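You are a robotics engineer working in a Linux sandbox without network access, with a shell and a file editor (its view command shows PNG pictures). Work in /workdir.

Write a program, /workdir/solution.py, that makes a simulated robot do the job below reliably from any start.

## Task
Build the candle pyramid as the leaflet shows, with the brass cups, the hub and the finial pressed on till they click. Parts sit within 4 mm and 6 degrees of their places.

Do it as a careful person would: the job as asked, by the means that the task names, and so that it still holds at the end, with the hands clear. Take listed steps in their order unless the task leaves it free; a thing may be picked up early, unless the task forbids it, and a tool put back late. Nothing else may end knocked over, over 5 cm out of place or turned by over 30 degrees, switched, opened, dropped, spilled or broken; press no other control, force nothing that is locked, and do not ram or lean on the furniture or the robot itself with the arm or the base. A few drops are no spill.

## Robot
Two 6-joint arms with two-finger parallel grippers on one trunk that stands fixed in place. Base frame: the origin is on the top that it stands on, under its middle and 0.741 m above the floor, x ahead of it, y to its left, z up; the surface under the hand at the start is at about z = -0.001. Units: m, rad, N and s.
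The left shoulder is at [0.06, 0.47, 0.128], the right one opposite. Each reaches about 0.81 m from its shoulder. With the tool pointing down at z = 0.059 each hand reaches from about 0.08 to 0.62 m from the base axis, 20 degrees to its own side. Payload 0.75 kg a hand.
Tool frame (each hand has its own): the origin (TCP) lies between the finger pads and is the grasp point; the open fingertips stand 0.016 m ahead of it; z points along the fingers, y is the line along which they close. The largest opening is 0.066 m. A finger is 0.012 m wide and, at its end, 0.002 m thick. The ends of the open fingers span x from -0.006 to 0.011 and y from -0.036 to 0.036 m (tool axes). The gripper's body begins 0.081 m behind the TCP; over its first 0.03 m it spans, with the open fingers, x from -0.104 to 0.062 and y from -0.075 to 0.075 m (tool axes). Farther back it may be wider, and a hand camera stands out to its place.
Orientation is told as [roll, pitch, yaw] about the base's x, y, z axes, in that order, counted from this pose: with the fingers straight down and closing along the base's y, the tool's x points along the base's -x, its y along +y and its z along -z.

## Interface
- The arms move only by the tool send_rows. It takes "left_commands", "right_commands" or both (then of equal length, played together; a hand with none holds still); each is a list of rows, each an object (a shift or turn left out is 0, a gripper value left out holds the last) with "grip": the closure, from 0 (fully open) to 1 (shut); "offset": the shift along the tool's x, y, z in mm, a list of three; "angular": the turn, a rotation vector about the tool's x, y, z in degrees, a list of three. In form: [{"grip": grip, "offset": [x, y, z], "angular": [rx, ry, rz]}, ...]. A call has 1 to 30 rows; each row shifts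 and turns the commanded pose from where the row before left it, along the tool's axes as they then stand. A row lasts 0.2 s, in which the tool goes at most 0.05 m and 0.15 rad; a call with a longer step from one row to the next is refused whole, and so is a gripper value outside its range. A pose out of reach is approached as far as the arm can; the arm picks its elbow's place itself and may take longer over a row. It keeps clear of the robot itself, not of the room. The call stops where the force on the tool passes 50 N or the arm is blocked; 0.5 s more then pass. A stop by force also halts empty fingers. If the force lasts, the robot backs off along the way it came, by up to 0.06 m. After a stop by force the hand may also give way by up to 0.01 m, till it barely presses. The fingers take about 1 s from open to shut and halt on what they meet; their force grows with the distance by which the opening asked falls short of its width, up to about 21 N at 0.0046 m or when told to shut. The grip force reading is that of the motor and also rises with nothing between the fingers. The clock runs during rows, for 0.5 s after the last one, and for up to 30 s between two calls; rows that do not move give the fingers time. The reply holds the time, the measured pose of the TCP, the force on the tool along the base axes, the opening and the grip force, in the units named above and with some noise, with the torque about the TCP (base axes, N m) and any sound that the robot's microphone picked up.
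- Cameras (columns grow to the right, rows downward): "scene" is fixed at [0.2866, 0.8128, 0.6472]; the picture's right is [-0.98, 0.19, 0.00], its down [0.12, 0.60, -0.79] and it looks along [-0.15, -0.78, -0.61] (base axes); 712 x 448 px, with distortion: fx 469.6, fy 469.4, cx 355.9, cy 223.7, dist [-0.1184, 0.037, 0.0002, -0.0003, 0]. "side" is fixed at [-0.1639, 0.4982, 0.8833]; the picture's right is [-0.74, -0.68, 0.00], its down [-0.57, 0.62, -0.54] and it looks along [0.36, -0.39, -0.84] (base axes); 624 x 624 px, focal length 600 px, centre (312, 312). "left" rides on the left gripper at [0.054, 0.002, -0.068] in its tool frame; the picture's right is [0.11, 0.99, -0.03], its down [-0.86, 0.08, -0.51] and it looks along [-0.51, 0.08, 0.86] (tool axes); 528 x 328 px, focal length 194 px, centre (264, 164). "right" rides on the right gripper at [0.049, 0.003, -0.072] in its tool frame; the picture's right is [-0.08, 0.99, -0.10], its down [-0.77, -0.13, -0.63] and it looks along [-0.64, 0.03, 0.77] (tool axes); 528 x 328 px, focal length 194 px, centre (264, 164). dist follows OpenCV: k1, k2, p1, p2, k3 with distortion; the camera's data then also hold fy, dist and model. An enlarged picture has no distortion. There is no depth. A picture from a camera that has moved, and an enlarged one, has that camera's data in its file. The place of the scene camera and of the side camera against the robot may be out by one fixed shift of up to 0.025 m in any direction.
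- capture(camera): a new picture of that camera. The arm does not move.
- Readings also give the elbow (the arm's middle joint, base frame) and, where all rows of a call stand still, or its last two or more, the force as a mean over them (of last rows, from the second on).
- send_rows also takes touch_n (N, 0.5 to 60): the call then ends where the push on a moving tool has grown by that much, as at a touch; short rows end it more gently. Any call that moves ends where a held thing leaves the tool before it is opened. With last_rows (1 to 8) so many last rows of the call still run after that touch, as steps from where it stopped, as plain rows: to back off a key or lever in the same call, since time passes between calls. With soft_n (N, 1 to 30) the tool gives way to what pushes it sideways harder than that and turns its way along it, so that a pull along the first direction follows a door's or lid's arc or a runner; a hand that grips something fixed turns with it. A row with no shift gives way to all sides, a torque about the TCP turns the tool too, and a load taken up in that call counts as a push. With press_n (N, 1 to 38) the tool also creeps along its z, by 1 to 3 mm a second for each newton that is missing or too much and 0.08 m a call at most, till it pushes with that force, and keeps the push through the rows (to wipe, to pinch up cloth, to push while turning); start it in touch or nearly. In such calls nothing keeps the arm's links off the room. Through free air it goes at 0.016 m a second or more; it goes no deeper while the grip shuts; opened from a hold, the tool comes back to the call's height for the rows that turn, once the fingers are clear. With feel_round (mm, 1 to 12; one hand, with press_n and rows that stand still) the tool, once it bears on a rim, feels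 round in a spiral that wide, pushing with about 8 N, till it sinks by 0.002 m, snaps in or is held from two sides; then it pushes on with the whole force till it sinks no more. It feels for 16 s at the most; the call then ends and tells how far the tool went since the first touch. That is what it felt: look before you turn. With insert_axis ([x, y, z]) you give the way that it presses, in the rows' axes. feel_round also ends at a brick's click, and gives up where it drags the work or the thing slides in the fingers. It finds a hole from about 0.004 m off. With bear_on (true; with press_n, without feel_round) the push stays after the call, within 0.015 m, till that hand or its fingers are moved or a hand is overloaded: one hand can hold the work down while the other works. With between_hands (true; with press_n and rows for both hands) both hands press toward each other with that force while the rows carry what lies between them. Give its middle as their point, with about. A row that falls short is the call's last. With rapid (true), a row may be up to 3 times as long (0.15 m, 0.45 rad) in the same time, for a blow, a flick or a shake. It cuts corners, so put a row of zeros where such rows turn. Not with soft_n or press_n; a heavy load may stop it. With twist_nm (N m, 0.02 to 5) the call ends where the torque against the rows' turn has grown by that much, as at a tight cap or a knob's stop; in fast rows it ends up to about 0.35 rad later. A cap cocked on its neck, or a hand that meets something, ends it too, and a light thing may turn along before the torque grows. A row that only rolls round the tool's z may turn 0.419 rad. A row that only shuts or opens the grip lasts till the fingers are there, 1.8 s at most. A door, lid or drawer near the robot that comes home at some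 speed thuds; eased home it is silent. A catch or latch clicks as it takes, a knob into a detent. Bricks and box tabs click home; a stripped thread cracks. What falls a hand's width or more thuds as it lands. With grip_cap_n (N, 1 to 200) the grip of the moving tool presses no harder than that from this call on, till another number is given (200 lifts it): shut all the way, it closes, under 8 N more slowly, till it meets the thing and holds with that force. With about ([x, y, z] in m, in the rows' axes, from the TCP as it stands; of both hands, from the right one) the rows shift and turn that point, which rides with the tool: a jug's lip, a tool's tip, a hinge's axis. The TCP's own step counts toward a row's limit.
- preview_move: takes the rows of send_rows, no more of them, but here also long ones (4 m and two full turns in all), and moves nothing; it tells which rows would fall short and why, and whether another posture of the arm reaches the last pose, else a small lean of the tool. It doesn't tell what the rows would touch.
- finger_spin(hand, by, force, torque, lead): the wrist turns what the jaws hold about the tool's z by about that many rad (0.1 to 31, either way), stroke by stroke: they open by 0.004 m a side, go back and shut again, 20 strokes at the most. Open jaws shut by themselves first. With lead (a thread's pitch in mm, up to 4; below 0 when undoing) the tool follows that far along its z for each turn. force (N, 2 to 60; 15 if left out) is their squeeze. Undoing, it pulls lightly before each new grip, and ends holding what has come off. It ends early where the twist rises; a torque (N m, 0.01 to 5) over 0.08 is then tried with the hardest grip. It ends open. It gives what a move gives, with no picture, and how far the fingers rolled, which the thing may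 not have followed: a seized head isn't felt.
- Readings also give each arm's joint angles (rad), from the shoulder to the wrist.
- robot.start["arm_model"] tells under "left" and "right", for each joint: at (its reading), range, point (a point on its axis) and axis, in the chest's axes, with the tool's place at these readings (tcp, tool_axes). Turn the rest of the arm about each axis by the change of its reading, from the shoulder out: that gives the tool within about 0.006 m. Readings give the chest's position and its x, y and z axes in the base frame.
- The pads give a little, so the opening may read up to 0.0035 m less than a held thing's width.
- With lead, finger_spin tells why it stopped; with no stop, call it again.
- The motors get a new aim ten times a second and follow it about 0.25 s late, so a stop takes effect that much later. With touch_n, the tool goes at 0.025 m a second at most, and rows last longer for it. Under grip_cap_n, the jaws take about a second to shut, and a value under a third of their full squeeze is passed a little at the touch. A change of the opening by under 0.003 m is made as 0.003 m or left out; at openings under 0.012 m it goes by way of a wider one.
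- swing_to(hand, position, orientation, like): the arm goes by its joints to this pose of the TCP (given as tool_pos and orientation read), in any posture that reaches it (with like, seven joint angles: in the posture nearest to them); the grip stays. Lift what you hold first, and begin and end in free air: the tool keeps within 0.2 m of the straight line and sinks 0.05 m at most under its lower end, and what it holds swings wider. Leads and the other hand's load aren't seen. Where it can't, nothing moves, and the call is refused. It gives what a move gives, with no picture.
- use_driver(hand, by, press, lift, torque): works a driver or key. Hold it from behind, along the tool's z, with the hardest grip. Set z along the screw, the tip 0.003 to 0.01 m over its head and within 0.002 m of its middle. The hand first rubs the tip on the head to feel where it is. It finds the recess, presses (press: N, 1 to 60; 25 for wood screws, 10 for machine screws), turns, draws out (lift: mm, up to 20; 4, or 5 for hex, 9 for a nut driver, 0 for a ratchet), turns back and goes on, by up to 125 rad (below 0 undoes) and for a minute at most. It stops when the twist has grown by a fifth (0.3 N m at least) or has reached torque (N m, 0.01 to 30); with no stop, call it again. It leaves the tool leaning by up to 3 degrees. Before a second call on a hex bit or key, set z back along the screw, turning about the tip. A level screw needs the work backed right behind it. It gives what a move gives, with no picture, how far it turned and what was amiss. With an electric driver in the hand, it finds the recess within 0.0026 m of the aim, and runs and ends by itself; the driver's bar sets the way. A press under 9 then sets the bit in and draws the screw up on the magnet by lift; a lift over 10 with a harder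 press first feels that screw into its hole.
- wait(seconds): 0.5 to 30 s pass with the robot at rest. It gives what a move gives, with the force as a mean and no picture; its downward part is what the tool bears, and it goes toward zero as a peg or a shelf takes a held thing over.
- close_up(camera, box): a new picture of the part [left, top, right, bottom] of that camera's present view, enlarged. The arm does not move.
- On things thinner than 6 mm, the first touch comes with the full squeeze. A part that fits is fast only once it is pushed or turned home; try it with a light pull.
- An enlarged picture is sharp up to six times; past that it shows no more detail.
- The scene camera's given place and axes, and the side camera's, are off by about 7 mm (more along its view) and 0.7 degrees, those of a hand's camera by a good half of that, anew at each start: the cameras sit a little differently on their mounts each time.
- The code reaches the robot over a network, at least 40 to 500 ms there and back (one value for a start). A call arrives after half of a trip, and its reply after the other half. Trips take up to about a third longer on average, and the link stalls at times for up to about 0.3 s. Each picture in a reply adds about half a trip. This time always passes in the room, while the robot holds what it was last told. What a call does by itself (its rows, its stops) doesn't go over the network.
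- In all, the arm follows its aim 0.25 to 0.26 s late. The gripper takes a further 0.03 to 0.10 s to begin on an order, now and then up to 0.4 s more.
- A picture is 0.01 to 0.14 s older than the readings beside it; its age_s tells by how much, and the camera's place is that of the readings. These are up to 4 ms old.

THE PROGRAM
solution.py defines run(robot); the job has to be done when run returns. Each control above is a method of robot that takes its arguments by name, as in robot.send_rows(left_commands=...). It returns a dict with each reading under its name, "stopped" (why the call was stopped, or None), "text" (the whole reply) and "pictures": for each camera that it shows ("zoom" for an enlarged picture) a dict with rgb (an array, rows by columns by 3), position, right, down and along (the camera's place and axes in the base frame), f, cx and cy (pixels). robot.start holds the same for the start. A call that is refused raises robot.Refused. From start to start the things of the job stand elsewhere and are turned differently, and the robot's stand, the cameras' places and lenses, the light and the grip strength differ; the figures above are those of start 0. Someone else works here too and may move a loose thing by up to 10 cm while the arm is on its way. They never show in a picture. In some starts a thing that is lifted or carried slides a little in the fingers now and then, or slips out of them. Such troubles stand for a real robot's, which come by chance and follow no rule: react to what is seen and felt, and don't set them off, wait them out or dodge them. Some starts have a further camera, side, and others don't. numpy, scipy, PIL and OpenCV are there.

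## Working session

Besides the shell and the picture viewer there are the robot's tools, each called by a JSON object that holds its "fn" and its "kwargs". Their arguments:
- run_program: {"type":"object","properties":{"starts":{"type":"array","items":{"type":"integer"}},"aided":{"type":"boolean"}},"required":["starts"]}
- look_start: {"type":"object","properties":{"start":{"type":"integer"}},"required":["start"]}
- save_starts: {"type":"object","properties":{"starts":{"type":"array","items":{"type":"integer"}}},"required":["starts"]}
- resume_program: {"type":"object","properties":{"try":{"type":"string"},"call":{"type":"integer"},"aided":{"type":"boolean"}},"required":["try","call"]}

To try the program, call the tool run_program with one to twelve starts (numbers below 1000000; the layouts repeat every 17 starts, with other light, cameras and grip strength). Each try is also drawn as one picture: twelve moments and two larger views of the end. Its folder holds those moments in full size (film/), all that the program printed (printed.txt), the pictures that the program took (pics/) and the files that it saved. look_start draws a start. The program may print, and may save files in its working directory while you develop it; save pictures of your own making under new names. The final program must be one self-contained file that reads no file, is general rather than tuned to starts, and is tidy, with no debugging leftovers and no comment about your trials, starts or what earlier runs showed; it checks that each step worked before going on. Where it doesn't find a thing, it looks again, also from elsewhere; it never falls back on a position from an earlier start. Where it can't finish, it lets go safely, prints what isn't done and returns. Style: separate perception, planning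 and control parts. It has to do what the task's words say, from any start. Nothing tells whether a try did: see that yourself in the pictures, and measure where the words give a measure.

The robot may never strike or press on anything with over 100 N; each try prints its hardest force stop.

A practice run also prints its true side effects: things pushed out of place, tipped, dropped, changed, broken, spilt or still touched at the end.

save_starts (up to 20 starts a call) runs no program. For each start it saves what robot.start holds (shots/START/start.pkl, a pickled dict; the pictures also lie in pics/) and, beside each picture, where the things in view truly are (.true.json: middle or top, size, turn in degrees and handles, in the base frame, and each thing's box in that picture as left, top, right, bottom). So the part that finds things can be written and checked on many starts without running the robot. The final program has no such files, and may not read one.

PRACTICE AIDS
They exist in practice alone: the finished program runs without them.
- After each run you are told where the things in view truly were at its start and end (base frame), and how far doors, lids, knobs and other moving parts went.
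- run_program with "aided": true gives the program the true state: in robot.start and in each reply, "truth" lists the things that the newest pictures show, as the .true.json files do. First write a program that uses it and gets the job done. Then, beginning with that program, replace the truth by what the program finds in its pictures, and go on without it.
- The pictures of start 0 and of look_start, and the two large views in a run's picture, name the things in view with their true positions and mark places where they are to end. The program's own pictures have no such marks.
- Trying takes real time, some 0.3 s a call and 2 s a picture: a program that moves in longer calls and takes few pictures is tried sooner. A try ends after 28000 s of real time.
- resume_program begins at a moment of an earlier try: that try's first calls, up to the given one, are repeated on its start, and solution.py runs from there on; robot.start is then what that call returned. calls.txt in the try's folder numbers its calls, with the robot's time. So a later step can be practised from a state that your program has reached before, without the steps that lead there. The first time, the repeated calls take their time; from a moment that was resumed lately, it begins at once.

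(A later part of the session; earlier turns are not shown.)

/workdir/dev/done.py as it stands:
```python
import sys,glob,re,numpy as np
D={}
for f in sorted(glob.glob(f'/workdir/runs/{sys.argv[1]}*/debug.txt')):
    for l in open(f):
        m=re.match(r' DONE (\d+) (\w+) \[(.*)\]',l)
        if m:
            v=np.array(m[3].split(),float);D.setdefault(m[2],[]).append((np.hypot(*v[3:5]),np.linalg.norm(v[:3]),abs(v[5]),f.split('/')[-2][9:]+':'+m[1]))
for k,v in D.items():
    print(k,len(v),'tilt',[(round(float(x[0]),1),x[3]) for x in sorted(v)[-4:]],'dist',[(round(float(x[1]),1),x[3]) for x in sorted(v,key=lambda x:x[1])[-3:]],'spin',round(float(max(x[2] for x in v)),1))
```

{"fn": "run_program", "kwargs": {"starts": [34,43,44,49,50,52,53,55,57,59,63,65]}}

```text
start 34: the program ran to its end; ended at 2849 s after 1499 calls; force stops 0; side effects: none; picture: runs/027_start34/film.png
truly, at the start (base frame, m): pyramid base middle [0.394, 0.059, 0.03], turned 122.0 degrees; turntable middle [0.38, 0.367, 0.087], turned 88.0 degrees; turned pillar middle [0.408, 0.422, 0.072], turned -36.0 degrees; turned pillar middle [0.417, 0.254, 0.072], turned 3.0 degrees; cross beam middle [0.207, -0.161, 0.005], turned 85.0 degrees; slim red candle middle [0.297, 0.416, 0.04], turned 99.0 degrees; slim red candle middle [0.3, 0.36, 0.04], turned 123.0 degrees; slim red candle middle [0.303, 0.304, 0.04], turned -135.0 degrees; slim red candle middle [0.306, 0.248, 0.04], turned -129.0 degrees; wooden vane middle [0.394, -0.13, 0.035], turned 91.0 degrees; wooden vane middle [0.397, -0.25, 0.035], turned -89.0 degrees; wooden vane middle [0.445, -0.129, 0.035], turned 91.0 degrees; wooden vane middle [0.448, -0.248, 0.035], turned -89.0 degrees; wooden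 vane middle [0.497, -0.128, 0.035], turned 91.0 degrees; wooden vane middle [0.499, -0.247, 0.035], turned -89.0 degrees; brass candle cup middle [0.237, 0.413, 0.021], turned -44.0 degrees
truly, at the end (base frame, m): pyramid base middle [0.393, 0.059, 0.03], turned 122.0 degrees; turntable middle [0.393, 0.059, 0.092], turned -44.0 degrees; turned pillar middle [0.363, 0.108, 0.072], turned -79.0 degrees; turned pillar middle [0.423, 0.01, 0.072], turned 18.0 degrees; cross beam middle [0.393, 0.059, 0.134], turned 122.0 degrees; slim red candle middle [0.468, 0.041, 0.056], turned 86.0 degrees; slim red candle middle [0.411, 0.133, 0.056], turned 20.0 degrees; slim red candle middle [0.319, 0.076, 0.056], turned -87.0 degrees; slim red candle middle [0.375, -0.016, 0.056], turned -158.0 degrees; wooden vane middle [0.361, 0.108, 0.167], turned 123.0 degrees; wooden vane middle [0.367, 0.005, 0.167], turned -117.0 degrees; wooden vane middle [0.421, 0.111, 0.167], turned 63.0 degrees; wooden vane middle [0.453, 0.061, 0.167], turned 3.0 degrees; wooden vane middle [0.426, 0.008, 0.167], turned -57.0 degrees; wooden vane middle [0.334, 0.055, 0.167], turned -177.0 degrees; brass candle cup middle [0.468, 0.041, 0.021], turned 93.0 degrees
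Trying again, as stopped in row 1 (left hand): the held thing left the tool; the commanded pose is now the measured one.
calls 1499 cpu 91

start 43: the program ran to its end; ended at 2343 s after 1172 calls; force stops 0; side effects: none; picture: runs/027_start43/film.png
truly, at the start (base frame, m): pyramid base middle [0.329, 0.044, 0.021], turned -103.0 degrees; turntable middle [0.503, 0.29, 0.075], turned -21.0 degrees; turned pillar middle [0.487, 0.36, 0.061], turned 16.0 degrees; turned pillar middle [0.448, 0.204, 0.061], turned -49.0 degrees; cross beam middle [0.133, -0.199, 0.006], turned -10.0 degrees; slim red candle middle [0.383, 0.386, 0.031], turned 115.0 degrees; slim red candle middle [0.37, 0.334, 0.031], turned 55.0 degrees; slim red candle middle [0.357, 0.282, 0.031], turned -108.0 degrees; slim red candle middle [0.344, 0.229, 0.031], turned 79.0 degrees; wooden vane middle [0.346, -0.157, 0.025], turned 78.0 degrees; wooden vane middle [0.323, -0.27, 0.025], turned -102.0 degrees; wooden vane middle [0.394, -0.167, 0.025], turned 78.0 degrees; wooden vane middle [0.371, -0.279, 0.025], turned -102.0 degrees; wooden vane middle [0.442, -0.176, 0.025], turned 78.0 degrees; wooden vane middle [0.419, -0.289, 0.025], turned -102.0 degrees; brass candle cup middle [0.259, 0.381, 0.004], turned 1.0 degrees
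truly, at the end (base frame, m): pyramid base middle [0.329, 0.043, 0.021], turned -103.0 degrees; turntable middle [0.329, 0.044, 0.08], turned -167.0 degrees; turned pillar middle [0.317, -0.011, 0.061], turned -42.0 degrees; turned pillar middle [0.342, 0.097, 0.061], turned 43.0 degrees; cross beam middle [0.329, 0.043, 0.12], turned -103.0 degrees; slim red candle middle [0.267, 0.004, 0.046], turned 25.0 degrees; slim red candle middle [0.29, 0.106, 0.046], turned 176.0 degrees; slim red candle middle [0.368, -0.019, 0.046], turned 43.0 degrees; slim red candle middle [0.392, 0.082, 0.046], turned -129.0 degrees; wooden vane middle [0.361, -0.004, 0.153], turned -56.0 degrees; wooden vane middle [0.303, -0.008, 0.153], turned -116.0 degrees; wooden vane middle [0.297, 0.092, 0.152], turned 124.0 degrees; wooden vane middle [0.354, 0.095, 0.152], turned 64.0 degrees; wooden vane middle [0.386, 0.048, 0.153], turned 4.0 degrees; wooden vane middle [0.271, 0.04, 0.152], turned -176.0 degrees; brass candle cup middle [0.291, 0.106, 0.012], turned -132.0 degrees
calls 1172 cpu 75

start 44: the program ran to its end; ended at 2510 s after 1280 calls; force stops 0; side effects: none; picture: runs/027_start44/film.png
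truly, at the start (base frame, m): pyramid base middle [0.405, 0.039, 0.029], turned 75.0 degrees; turntable middle [0.457, 0.274, 0.087], turned -159.0 degrees; turned pillar middle [0.486, 0.368, 0.072], turned -123.0 degrees; turned pillar middle [0.461, 0.198, 0.072], turned -178.0 degrees; cross beam middle [0.107, -0.098, 0.016], turned 125.0 degrees; slim red candle middle [0.374, 0.385, 0.04], turned 103.0 degrees; slim red candle middle [0.366, 0.328, 0.04], turned -39.0 degrees; slim red candle middle [0.357, 0.272, 0.04], turned 14.0 degrees; slim red candle middle [0.349, 0.215, 0.04], turned 5.0 degrees; wooden vane middle [0.287, -0.16, 0.034], turned 90.0 degrees; wooden vane middle [0.286, -0.282, 0.034], turned -90.0 degrees; wooden vane middle [0.339, -0.16, 0.034], turned 90.0 degrees; wooden vane middle [0.338, -0.282, 0.034], turned -90.0 degrees; wooden vane middle [0.391, -0.16, 0.034], turned 90.0 degrees; wooden vane middle [0.39, -0.283, 0.034], turned -90.0 degrees; brass candle cup middle [0.126, 0.298, 0.011], turned -148.0 degrees
truly, at the end (base frame, m): pyramid base middle [0.404, 0.04, 0.029], turned 75.0 degrees; turntable middle [0.404, 0.041, 0.092], turned -80.0 degrees; turned pillar middle [0.39, -0.017, 0.072], turned 76.0 degrees; turned pillar middle [0.419, 0.098, 0.072], turned 108.0 degrees; cross beam middle [0.404, 0.04, 0.135], turned 76.0 degrees; slim red candle middle [0.365, 0.107, 0.055], turned -17.0 degrees; slim red candle middle [0.337, 0.001, 0.055], turned -159.0 degrees; slim red candle middle [0.444, -0.027, 0.055], turned -107.0 degrees; slim red candle middle [0.472, 0.08, 0.055], turned -51.0 degrees; wooden vane middle [0.46, 0.06, 0.17], turned 18.0 degrees; wooden vane middle [0.415, 0.1, 0.169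], turned 78.0 degrees; wooden vane middle [0.357, 0.081, 0.168], turned 138.0 degrees; wooden vane middle [0.345, 0.021, 0.169], turned -161.0 degrees; wooden vane middle [0.448, 0.0, 0.169], turned -41.0 degrees; wooden vane middle [0.39, -0.019, 0.169], turned -101.0 degrees; brass candle cup middle [0.365, 0.108, 0.02], turned 152.0 degrees
Trying again, as there is no way to bring the vane to its place.
calls 1280 cpu 75

start 49: the program ran to its end; ended at 2975 s after 1403 calls; force stops 0; side effects: none; picture: runs/027_start49/film.png
truly, at the start (base frame, m): pyramid base middle [0.37, 0.037, 0.029], turned -109.0 degrees; turntable middle [0.478, 0.301, 0.085], turned -125.0 degrees; turned pillar middle [0.464, 0.376, 0.07], turned -90.0 degrees; turned pillar middle [0.48, 0.212, 0.07], turned 34.0 degrees; cross beam middle [0.124, -0.286, 0.005], turned -72.0 degrees; slim red candle middle [0.356, 0.365, 0.039], turned 79.0 degrees; slim red candle middle [0.361, 0.311, 0.039], turned -108.0 degrees; slim red candle middle [0.367, 0.256, 0.039], turned -124.0 degrees; slim red candle middle [0.372, 0.201, 0.039], turned -103.0 degrees; wooden vane middle [0.368, -0.197, 0.034], turned 83.0 degrees; wooden vane middle [0.354, -0.313, 0.034], turned -97.0 degrees; wooden vane middle [0.418, -0.203, 0.034], turned 83.0 degrees; wooden vane middle [0.404, -0.319, 0.034], turned -97.0 degrees; wooden vane middle [0.468, -0.208, 0.034], turned 83.0 degrees; wooden vane middle [0.454, -0.325, 0.034], turned -97.0 degrees; brass candle cup middle [0.116, 0.204, 0.012], turned -85.0 degrees
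truly, at the end (base frame, m): pyramid base middle [0.369, 0.038, 0.029], turned -109.0 degrees; turntable middle [0.368, 0.038, 0.089], turned -52.0 degrees; turned pillar middle [0.387, 0.091, 0.07], turned -121.0 degrees; turned pillar middle [0.35, -0.016, 0.07], turned 69.0 degrees; cross beam middle [0.369, 0.038, 0.13], turned 70.0 degrees; slim red candle middle [0.401, -0.03, 0.054], turned -165.0 degrees; slim red candle middle [0.436, 0.07, 0.054], turned 102.0 degrees; slim red candle middle [0.302, 0.005, 0.054], turned -83.0 degrees; slim red candle middle [0.336, 0.105, 0.054], turned -49.0 degrees; wooden vane middle [0.416, 0.006, 0.164], turned -33.0 degrees; wooden vane middle [0.364, -0.02, 0.163], turned -93.0 degrees; wooden vane middle [0.419, 0.064, 0.164], turned 27.0 degrees; wooden vane middle [0.371, 0.096, 0.163], turned 87.0 degrees; wooden vane middle [0.318, 0.07, 0.163], turned 147.0 degrees; wooden vane middle [0.315, 0.012, 0.163], turned -153.0 degrees; brass candle cup middle [0.436, 0.071, 0.02], turned 134.0 degrees
Trying again, as the beam is not under the fingers.
Trying again, as stopped in row 4 (right hand): the held thing left the tool; the commanded pose is now the measured one.
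calls 1403 cpu 82

start 50: the program ran to its end; ended at 2119 s after 1133 calls; force stops 0; side effects: none; picture: runs/027_start50/film.png
truly, at the start (base frame, m): pyramid base middle [0.228, 0.04, 0.029], turned 104.0 degrees; turntable middle [0.39, 0.291, 0.091], turned -41.0 degrees; turned pillar middle [0.393, 0.394, 0.076], turned -20.0 degrees; turned pillar middle [0.4, 0.21, 0.076], turned -95.0 degrees; cross beam middle [0.144, -0.149, 0.013], turned -39.0 degrees; slim red candle middle [0.272, 0.389, 0.041], turned -90.0 degrees; slim red candle middle [0.274, 0.328, 0.041], turned -154.0 degrees; slim red candle middle [0.276, 0.266, 0.041], turned -58.0 degrees; slim red candle middle [0.279, 0.205, 0.041], turned 26.0 degrees; wooden vane middle [0.361, -0.144, 0.034], turned 92.0 degrees; wooden vane middle [0.366, -0.275, 0.034], turned -88.0 degrees; wooden vane middle [0.417, -0.142, 0.034], turned 92.0 degrees; wooden vane middle [0.422, -0.273, 0.034], turned -88.0 degrees; wooden vane middle [0.473, -0.14, 0.034], turned 92.0 degrees; wooden vane middle [0.478, -0.271, 0.034], turned -88.0 degrees; brass candle cup middle [0.076, 0.301, 0.01], turned 11.0 degrees
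truly, at the end (base frame, m): pyramid base middle [0.227, 0.04, 0.029], turned 104.0 degrees; turntable middle [0.227, 0.04, 0.097], turned -42.0 degrees; turned pillar middle [0.212, 0.102, 0.076], turned -36.0 degrees; turned pillar middle [0.242, -0.022, 0.076], turned -21.0 degrees; cross beam middle [0.227, 0.04, 0.143], turned -76.0 degrees; slim red candle middle [0.156, 0.084, 0.058], turned -152.0 degrees; slim red candle middle [0.271, 0.112, 0.058], turned -51.0 degrees; slim red candle middle [0.184, -0.031, 0.058], turned -107.0 degrees; slim red candle middle [0.298, -0.003, 0.058], turned 174.0 degrees; wooden vane middle [0.29, 0.021, 0.179], turned -16.0 degrees; wooden vane middle [0.18, -0.007, 0.179], turned -136.0 degrees; wooden vane middle [0.425, -0.003, 0.002], turned -91.0 degrees; wooden vane middle [0.243, -0.025, 0.179], turned -76.0 degrees; wooden vane middle [0.275, 0.084, 0.179], turned 44.0 degrees; wooden vane middle [0.212, 0.102, 0.18], turned 104.0 degrees; brass candle cup middle [0.299, -0.003, 0.02], turned 178.0 degrees
Trying again, as there is no way to bring the vane to its place.
Trying again, as there is no way to bring the vane to its place.
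Trying again, as there is no way to bring the vane to its place.
Trying again, as there is no way to bring the vane to its place.
Trying again, as there is no way to bring the vane to its place.
Trying again, as there is no way to bring the vane to its place.
Trying again, as there is no way to bring the vane to its place.
Trying again, as there is no way to bring the vane to its place.
Trying again, as there is no way to bring the vane to its place.
Trying again, as a pose is out of reach.
Trying again, as a pose is out of reach.
Trying again, as a pose is out of reach.
Trying again, as a pose is out of reach.
Giving up, as a pose is out of reach. Not done: vane, finial.
calls 1133 cpu 141

start 52: the program ran to its end; ended at 2213 s after 1236 calls; force stops 0; side effects: none; picture: runs/027_start52/film.png
truly, at the start (base frame, m): pyramid base middle [0.333, 0.013, 0.031], turned -97.0 degrees; turntable middle [0.411, 0.293, 0.093], turned -86.0 degrees; turned pillar middle [0.418, 0.362, 0.077], turned -173.0 degrees; turned pillar middle [0.41, 0.179, 0.077], turned -74.0 degrees; cross beam middle [0.136, -0.143, 0.004], turned -92.0 degrees; slim red candle middle [0.297, 0.367, 0.042], turned -148.0 degrees; slim red candle middle [0.295, 0.306, 0.042], turned -78.0 degrees; slim red candle middle [0.292, 0.245, 0.042], turned 99.0 degrees; slim red candle middle [0.289, 0.184, 0.042], turned 149.0 degrees; wooden vane middle [0.337, -0.186, 0.036], turned 88.0 degrees; wooden vane middle [0.331, -0.316, 0.036], turned -92.0 degrees; wooden vane middle [0.392, -0.189, 0.036], turned 88.0 degrees; wooden vane middle [0.387, -0.319, 0.036], turned -92.0 degrees; wooden vane middle [0.448, -0.191, 0.036], turned 88.0 degrees; wooden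 vane middle [0.443, -0.321, 0.036], turned -92.0 degrees; brass candle cup middle [0.232, 0.37, 0.021], turned 97.0 degrees
truly, at the end (base frame, m): pyramid base middle [0.333, 0.013, 0.031], turned -98.0 degrees; turntable middle [0.333, 0.014, 0.098], turned 27.0 degrees; turned pillar middle [0.324, -0.05, 0.077], turned -152.0 degrees; turned pillar middle [0.341, 0.075, 0.077], turned 9.0 degrees; cross beam middle [0.333, 0.013, 0.144], turned -98.0 degrees; slim red candle middle [0.283, 0.079, 0.059], turned -36.0 degrees; slim red candle middle [0.399, 0.064, 0.06], turned -146.0 degrees; slim red candle middle [0.384, -0.053, 0.059], turned 150.0 degrees; slim red candle middle [0.267, -0.037, 0.059], turned 97.0 degrees; wooden vane middle [0.272, 0.039, 0.179], turned 158.0 degrees; wooden vane middle [0.383, 0.055, 0.18], turned 38.0 degrees; wooden vane middle [0.281, -0.026, 0.18], turned -142.0 degrees; wooden vane middle [0.323, 0.079, 0.179], turned 98.0 degrees; wooden vane middle [0.341, -0.05, 0.181], turned -82.0 degrees; wooden vane middle [0.392, -0.01, 0.18], turned -22.0 degrees; brass candle cup middle [0.267, -0.037, 0.022], turned -168.0 degrees
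calls 1236 cpu 78

start 53: the program ran to its end; ended at 2415 s after 1168 calls; force stops 0; side effects: none; picture: runs/027_start53/film.png
truly, at the start (base frame, m): pyramid base middle [0.288, 0.028, 0.026], turned -100.0 degrees; turntable middle [0.388, 0.305, 0.088], turned 179.0 degrees; turned pillar middle [0.402, 0.383, 0.072], turned -119.0 degrees; turned pillar middle [0.383, 0.199, 0.072], turned 38.0 degrees; cross beam middle [0.09, -0.233, 0.01], turned 151.0 degrees; slim red candle middle [0.28, 0.396, 0.037], turned -75.0 degrees; slim red candle middle [0.273, 0.334, 0.037], turned -120.0 degrees; slim red candle middle [0.267, 0.273, 0.037], turned -109.0 degrees; slim red candle middle [0.26, 0.211, 0.037], turned 69.0 degrees; wooden vane middle [0.3, -0.187, 0.031], turned 93.0 degrees; wooden vane middle [0.307, -0.319, 0.031], turned -87.0 degrees; wooden vane middle [0.357, -0.184, 0.031], turned 93.0 degrees; wooden vane middle [0.363, -0.316, 0.031], turned -87.0 degrees; wooden vane middle [0.413, -0.182, 0.031], turned 93.0 degrees; wooden vane middle [0.42, -0.314, 0.031], turned -87.0 degrees; brass candle cup middle [0.025, 0.223, 0.006], turned -87.0 degrees
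truly, at the end (base frame, m): pyramid base middle [0.288, 0.028, 0.026], turned -100.0 degrees; turntable middle [0.288, 0.028, 0.093], turned 148.0 degrees; turned pillar middle [0.277, -0.035, 0.072], turned -97.0 degrees; turned pillar middle [0.298, 0.091, 0.072], turned -16.0 degrees; cross beam middle [0.287, 0.028, 0.14], turned 81.0 degrees; slim red candle middle [0.219, -0.02, 0.054], turned 5.0 degrees; slim red candle middle [0.239, 0.097, 0.054], turned -69.0 degrees; slim red candle middle [0.357, 0.078, 0.054], turned 122.0 degrees; slim red candle middle [0.337, -0.04, 0.054], turned 164.0 degrees; wooden vane middle [0.257, 0.085, 0.177], turned 118.0 degrees; wooden vane middle [0.254, -0.03, 0.176], turned -122.0 degrees; wooden vane middle [0.222, 0.028, 0.177], turned 178.0 degrees; wooden vane middle [0.354, 0.025, 0.177], turned -2.0 degrees; wooden vane middle [0.319, -0.032, 0.176], turned -62.0 degrees; wooden vane middle [0.323, 0.083, 0.178], turned 58.0 degrees; brass candle cup middle [0.219, -0.021, 0.016], turned -53.0 degrees
calls 1168 cpu 73

start 55: the program ran to its end; ended at 2572 s after 1316 calls; force stops 0; side effects: none; picture: runs/027_start55/film.png
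truly, at the start (base frame, m): pyramid base middle [0.371, 0.094, 0.026], turned -70.0 degrees; turntable middle [0.458, 0.352, 0.08], turned 89.0 degrees; turned pillar middle [0.48, 0.413, 0.067], turned -82.0 degrees; turned pillar middle [0.455, 0.254, 0.067], turned 119.0 degrees; cross beam middle [0.174, -0.102, 0.002], turned 103.0 degrees; slim red candle middle [0.375, 0.429, 0.036], turned 71.0 degrees; slim red candle middle [0.367, 0.376, 0.036], turned -155.0 degrees; slim red candle middle [0.358, 0.323, 0.036], turned -148.0 degrees; slim red candle middle [0.35, 0.27, 0.036], turned -100.0 degrees; wooden vane middle [0.351, -0.123, 0.031], turned 89.0 degrees; wooden vane middle [0.35, -0.237, 0.031], turned -91.0 degrees; wooden vane middle [0.4, -0.123, 0.031], turned 89.0 degrees; wooden vane middle [0.398, -0.238, 0.031], turned -91.0 degrees; wooden vane middle [0.449, -0.124, 0.031], turned 89.0 degrees; wooden vane middle [0.447, -0.238, 0.031], turned -91.0 degrees; brass candle cup middle [0.082, 0.343, 0.009], turned -35.0 degrees
truly, at the end (base frame, m): pyramid base middle [0.367, 0.098, 0.026], turned -70.0 degrees; turntable middle [0.368, 0.097, 0.085], turned 48.0 degrees; turned pillar middle [0.349, 0.15, 0.067], turned -152.0 degrees; turned pillar middle [0.386, 0.045, 0.067], turned 78.0 degrees; cross beam middle [0.368, 0.097, 0.125], turned 109.0 degrees; slim red candle middle [0.302, 0.129, 0.051], turned -34.0 degrees; slim red candle middle [0.399, 0.163, 0.051], turned 56.0 degrees; slim red candle middle [0.434, 0.067, 0.051], turned 125.0 degrees; slim red candle middle [0.336, 0.031, 0.051], turned -170.0 degrees; wooden vane middle [0.424, 0.084, 0.156], turned -12.0 degrees; wooden vane middle [0.33, 0.054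, 0.157], turned -132.0 degrees; wooden vane middle [0.313, 0.108, 0.158], turned 168.0 degrees; wooden vane middle [0.386, 0.042, 0.156], turned -72.0 degrees; wooden vane middle [0.351, 0.15, 0.158], turned 108.0 degrees; wooden vane middle [0.407, 0.138, 0.157], turned 48.0 degrees; brass candle cup middle [0.434, 0.066, 0.018], turned 104.0 degrees
Trying again, as a pillar is not to be seen.
calls 1316 cpu 75

start 57: the program ran to its end; ended at 2760 s after 1447 calls; force stops 0; side effects: none; picture: runs/027_start57/film.png
truly, at the start (base frame, m): pyramid base middle [0.386, 0.055, 0.025], turned -76.0 degrees; turntable middle [0.383, 0.315, 0.084], turned 153.0 degrees; turned pillar middle [0.383, 0.414, 0.069], turned -85.0 degrees; turned pillar middle [0.386, 0.237, 0.069], turned 63.0 degrees; cross beam middle [0.214, -0.207, 0.008], turned 132.0 degrees; slim red candle middle [0.266, 0.412, 0.035], turned 73.0 degrees; slim red candle middle [0.267, 0.353, 0.035], turned 128.0 degrees; slim red candle middle [0.268, 0.294, 0.035], turned 119.0 degrees; slim red candle middle [0.269, 0.235, 0.035], turned -170.0 degrees; wooden vane middle [0.399, -0.129, 0.029], turned 103.0 degrees; wooden vane middle [0.428, -0.251, 0.029], turned -77.0 degrees; wooden vane middle [0.452, -0.117, 0.029], turned 103.0 degrees; wooden vane middle [0.48, -0.239, 0.029], turned -77.0 degrees; wooden vane middle [0.504, -0.105, 0.029], turned 103.0 degrees; wooden vane middle [0.532, -0.227, 0.029], turned -77.0 degrees; brass candle cup middle [0.156, 0.25, 0.006], turned 78.0 degrees
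truly, at the end (base frame, m): pyramid base middle [0.386, 0.054, 0.025], turned -76.0 degrees; turntable middle [0.386, 0.054, 0.089], turned 73.0 degrees; turned pillar middle [0.4, -0.005, 0.069], turned -56.0 degrees; turned pillar middle [0.371, 0.113, 0.069], turned -27.0 degrees; cross beam middle [0.385, 0.054, 0.133], turned 104.0 degrees; slim red candle middle [0.427, 0.123, 0.052], turned 43.0 degrees; slim red candle middle [0.454, 0.013, 0.052], turned 158.0 degrees; slim red candle middle [0.317, 0.096, 0.052], turned 74.0 degrees; slim red candle middle [0.344, -0.014, 0.052], turned -66.0 degrees; wooden vane middle [0.336, 0.091, 0.169], turned 144.0 degrees; wooden vane middle [0.329, 0.029, 0.169], turned -156.0 degrees; wooden vane middle [0.444, 0.08, 0.168], turned 24.0 degrees; wooden vane middle [0.393, 0.117, 0.168], turned 84.0 degrees; wooden vane middle [0.437, 0.018, 0.168], turned -36.0 degrees; wooden vane middle [0.38, -0.008, 0.168], turned -96.0 degrees; brass candle cup middle [0.454, 0.013, 0.015], turned -43.0 degrees
Trying again, as the vane does not go in.
calls 1447 cpu 85

start 59: the program ran to its end; ended at 2390 s after 1354 calls; force stops 0; side effects: none; picture: runs/027_start59/film.png
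truly, at the start (base frame, m): pyramid base middle [0.356, -0.033, 0.023], turned -91.0 degrees; turntable middle [0.469, 0.241, 0.08], turned 163.0 degrees; turned pillar middle [0.442, 0.343, 0.066], turned 0.0 degrees; turned pillar middle [0.436, 0.171, 0.066], turned -139.0 degrees; cross beam middle [0.089, -0.196, 0.006], turned -28.0 degrees; slim red candle middle [0.328, 0.347, 0.033], turned -105.0 degrees; slim red candle middle [0.326, 0.29, 0.033], turned 53.0 degrees; slim red candle middle [0.324, 0.232, 0.033], turned -136.0 degrees; slim red candle middle [0.322, 0.175, 0.033], turned 143.0 degrees; wooden vane middle [0.309, -0.22, 0.027], turned 80.0 degrees; wooden vane middle [0.289, -0.341, 0.027], turned -100.0 degrees; wooden vane middle [0.361, -0.229, 0.027], turned 80.0 degrees; wooden vane middle [0.34, -0.349, 0.027], turned -100.0 degrees; wooden vane middle [0.412, -0.237, 0.027], turned 80.0 degrees; wooden vane middle [0.392, -0.358, 0.027], turned -100.0 degrees; brass candle cup middle [0.191, 0.311, 0.004], turned 84.0 degrees
truly, at the end (base frame, m): pyramid base middle [0.355, -0.03, 0.023], turned -90.0 degrees; turntable middle [0.356, -0.03, 0.085], turned -109.0 degrees; turned pillar middle [0.355, -0.089, 0.066], turned 33.0 degrees; turned pillar middle [0.356, 0.03, 0.066], turned -33.0 degrees; cross beam middle [0.355, -0.03, 0.128], turned -90.0 degrees; slim red candle middle [0.3, -0.085, 0.049], turned -29.0 degrees; slim red candle middle [0.411, -0.085, 0.049], turned 38.0 degrees; slim red candle middle [0.3, 0.025, 0.049], turned -91.0 degrees; slim red candle middle [0.411, 0.026, 0.049], turned 99.0 degrees; wooden vane middle [0.326, 0.022, 0.163], turned 119.0 degrees; wooden vane middle [0.295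, -0.031, 0.163], turned 179.0 degrees; wooden vane middle [0.417, -0.033, 0.162], turned -1.0 degrees; wooden vane middle [0.387, 0.021, 0.163], turned 59.0 degrees; wooden vane middle [0.324, -0.084, 0.162], turned -121.0 degrees; wooden vane middle [0.385, -0.085, 0.162], turned -61.0 degrees; brass candle cup middle [0.3, 0.026, 0.013], turned -49.0 degrees
calls 1354 cpu 99

start 63: the program ran to its end; ended at 2457 s after 1401 calls; force stops 0; side effects: none; picture: runs/027_start63/film.png
truly, at the start (base frame, m): pyramid base middle [0.36, -0.003, 0.023], turned 49.0 degrees; turntable middle [0.403, 0.263, 0.081], turned 36.0 degrees; turned pillar middle [0.463, 0.327, 0.066], turned -12.0 degrees; turned pillar middle [0.427, 0.159, 0.066], turned 140.0 degrees; cross beam middle [0.081, -0.231, -0.003], turned 80.0 degrees; slim red candle middle [0.352, 0.352, 0.033], turned -114.0 degrees; slim red candle middle [0.34, 0.295, 0.033], turned 77.0 degrees; slim red candle middle [0.328, 0.239, 0.033], turned 148.0 degrees; slim red candle middle [0.315, 0.183, 0.033], turned 93.0 degrees; wooden vane middle [0.306, -0.214, 0.028], turned 71.0 degrees; wooden vane middle [0.266, -0.33, 0.028], turned -109.0 degrees; wooden vane middle [0.355, -0.231, 0.028], turned 71.0 degrees; wooden vane middle [0.315, -0.347, 0.028], turned -109.0 degrees; wooden vane middle [0.405, -0.248, 0.028], turned 71.0 degrees; wooden vane middle [0.365, -0.364, 0.028], turned -109.0 degrees; brass candle cup middle [0.124, 0.346, 0.005], turned 179.0 degrees
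truly, at the end (base frame, m): pyramid base middle [0.361, -0.004, 0.023], turned 50.0 degrees; turntable middle [0.36, -0.004, 0.086], turned 51.0 degrees; turned pillar middle [0.322, -0.05, 0.066], turned -6.0 degrees; turned pillar middle [0.399, 0.041, 0.066], turned 41.0 degrees; cross beam middle [0.36, -0.005, 0.129], turned 50.0 degrees; slim red candle middle [0.367, -0.083, 0.05], turned 101.0 degrees; slim red candle middle [0.354, 0.074, 0.049], turned 81.0 degrees; slim red candle middle [0.282, -0.011, 0.05], turned -100.0 degrees; slim red candle middle [0.439, 0.002, 0.049], turned 126.0 degrees; wooden vane middle [0.299, 0.006, 0.163], turned 171.0 degrees; wooden vane middle [0.42, -0.012, 0.164], turned -9.0 degrees; wooden vane middle [0.382, -0.06, 0.164], turned -69.0 degrees; wooden vane middle [0.321, -0.051, 0.164], turned -129.0 degrees; wooden vane middle [0.398, 0.045, 0.163], turned 51.0 degrees; wooden vane middle [0.337, 0.054, 0.163], turned 111.0 degrees; brass candle cup middle [0.367, -0.082, 0.014], turned -42.0 degrees
calls 1401 cpu 84

start 65: the program ran to its end; ended at 2099 s after 1148 calls; force stops 0; side effects: none; picture: runs/027_start65/film.png
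truly, at the start (base frame, m): pyramid base middle [0.245, 0.039, 0.021], turned -98.0 degrees; turntable middle [0.391, 0.25, 0.077], turned -58.0 degrees; turned pillar middle [0.397, 0.359, 0.063], turned -143.0 degrees; turned pillar middle [0.374, 0.193, 0.063], turned 99.0 degrees; cross beam middle [0.109, -0.181, 0.013], turned -88.0 degrees; slim red candle middle [0.287, 0.374, 0.031], turned -143.0 degrees; slim red candle middle [0.279, 0.319, 0.031], turned 115.0 degrees; slim red candle middle [0.272, 0.263, 0.031], turned -175.0 degrees; slim red candle middle [0.264, 0.208, 0.031], turned 66.0 degrees; wooden vane middle [0.23, -0.138, 0.025], turned 97.0 degrees; wooden vane middle [0.244, -0.257, 0.025], turned -83.0 degrees; wooden vane middle [0.281, -0.132, 0.025], turned 97.0 degrees; wooden vane middle [0.294, -0.251, 0.025], turned -83.0 degrees; wooden vane middle [0.331, -0.127, 0.025], turned 97.0 degrees; wooden vane middle [0.345, -0.245, 0.025], turned -83.0 degrees; brass candle cup middle [0.039, 0.314, 0.003], turned -137.0 degrees
truly, at the end (base frame, m): pyramid base middle [0.246, 0.038, 0.021], turned -98.0 degrees; turntable middle [0.245, 0.037, 0.082], turned 174.0 degrees; turned pillar middle [0.254, 0.095, 0.063], turned -33.0 degrees; turned pillar middle [0.238, -0.019, 0.063], turned 105.0 degrees; cross beam middle [0.245, 0.037, 0.124], turned -98.0 degrees; slim red candle middle [0.2, 0.099, 0.047], turned 148.0 degrees; slim red candle middle [0.185, -0.007, 0.046], turned -134.0 degrees; slim red candle middle [0.291, -0.023, 0.046], turned -47.0 degrees; slim red candle middle [0.307, 0.084, 0.046], turned 42.0 degrees; wooden vane middle [0.197, 0.073, 0.157], turned 142.0 degrees; wooden vane middle [0.189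, 0.014, 0.156], turned -158.0 degrees; wooden vane middle [0.299, 0.059, 0.159], turned 22.0 degrees; wooden vane middle [0.291, 0.001, 0.157], turned -38.0 degrees; wooden vane middle [0.252, 0.096, 0.158], turned 82.0 degrees; wooden vane middle [0.236, -0.022, 0.157], turned -98.0 degrees; brass candle cup middle [0.307, 0.084, 0.012], turned 49.0 degrees
calls 1148 cpu 76
```

```bash
cd /workdir && ls && ls runs | tail -15 && grep -c 'SOUND.*snap' runs/027_*/debug.txt; python dev/done.py 027; wc -l src/*.py
```

```text
dev
mk.sh
pics
runs
shots
solution.py
src
start0
view
024_start48
025_start40
026_start40
027_start34
027_start43
027_start44
027_start49
027_start50
027_start52
027_start53
027_start55
027_start57
027_start59
027_start63
027_start65
runs/027_start34/debug.txt:6
runs/027_start43/debug.txt:6
runs/027_start44/debug.txt:6
runs/027_start49/debug.txt:6
runs/027_start50/debug.txt:5
runs/027_start52/debug.txt:6
runs/027_start53/debug.txt:6
runs/027_start55/debug.txt:6
runs/027_start57/debug.txt:6
runs/027_start59/debug.txt:6
runs/027_start63/debug.txt:6
runs/027_start65/debug.txt:6
turntable 12 tilt [(0.7, '55:255'), (0.8, '52:199'), (0.8, '34:206'), (0.9, '50:202')] dist [(0.7, '52:199'), (0.8, '59:207'), (2.0, '55:255')] spin 0.0
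pillar 24 tilt [(0.3, '57:297'), (0.5, '59:269'), (0.8, '63:249'), (1.1, '52:246')] dist [(0.6, '59:330'), (0.7, '52:246'), (0.7, '50:283')] spin 0.0
beam 12 tilt [(0.1, '53:346'), (0.2, '65:361'), (0.4, '50:343'), (0.4, '55:399')] dist [(0.5, '44:383'), (0.5, '53:346'), (0.8, '50:343')] spin 0.3
cup 48 tilt [(1.4, '52:531'), (1.4, '52:491'), (1.6, '63:645'), (1.9, '57:408')] dist [(1.3, '52:531'), (1.3, '49:627'), (2.1, '59:614')] spin 0.0
candle 48 tilt [(0.8, '57:611'), (0.9, '63:826'), (1.0, '59:818'), (1.1, '44:691')] dist [(1.4, '59:777'), (1.5, '63:826'), (1.7, '57:611')] spin 0.0
hub 12 tilt [(0.3, '43:751'), (0.3, '44:830'), (0.4, '57:832'), (0.6, '50:733')] dist [(0.5, '50:733'), (0.5, '59:898'), (2.2, '57:832')] spin 2.1
vane 71 tilt [(3.6, '53:815'), (3.7, '52:1098'), (3.8, '63:1252'), (4.1, '52:882')] dist [(1.4, '49:1358'), (1.4, '57:1368'), (1.9, '65:940')] spin 1.6
finial 12 tilt [(0.8, '52:1235'), (0.9, '65:1147'), (1.0, '34:1449'), (1.3, '57:1445')] dist [(0.5, '65:1147'), (0.6, '53:1167'), (1.3, '34:1449')] spin 0.0
   150 src/a_geometry.py
   173 src/b_solids.py
   158 src/c_kit.py
    91 src/d_body.py
   199 src/e_belief.py
   221 src/f_pictures.py
   244 src/g_finding.py
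   355 src/h_planning.py
   173 src/i_control.py
   158 src/j_job.py
   308 src/k_build.py
  2230 total
```

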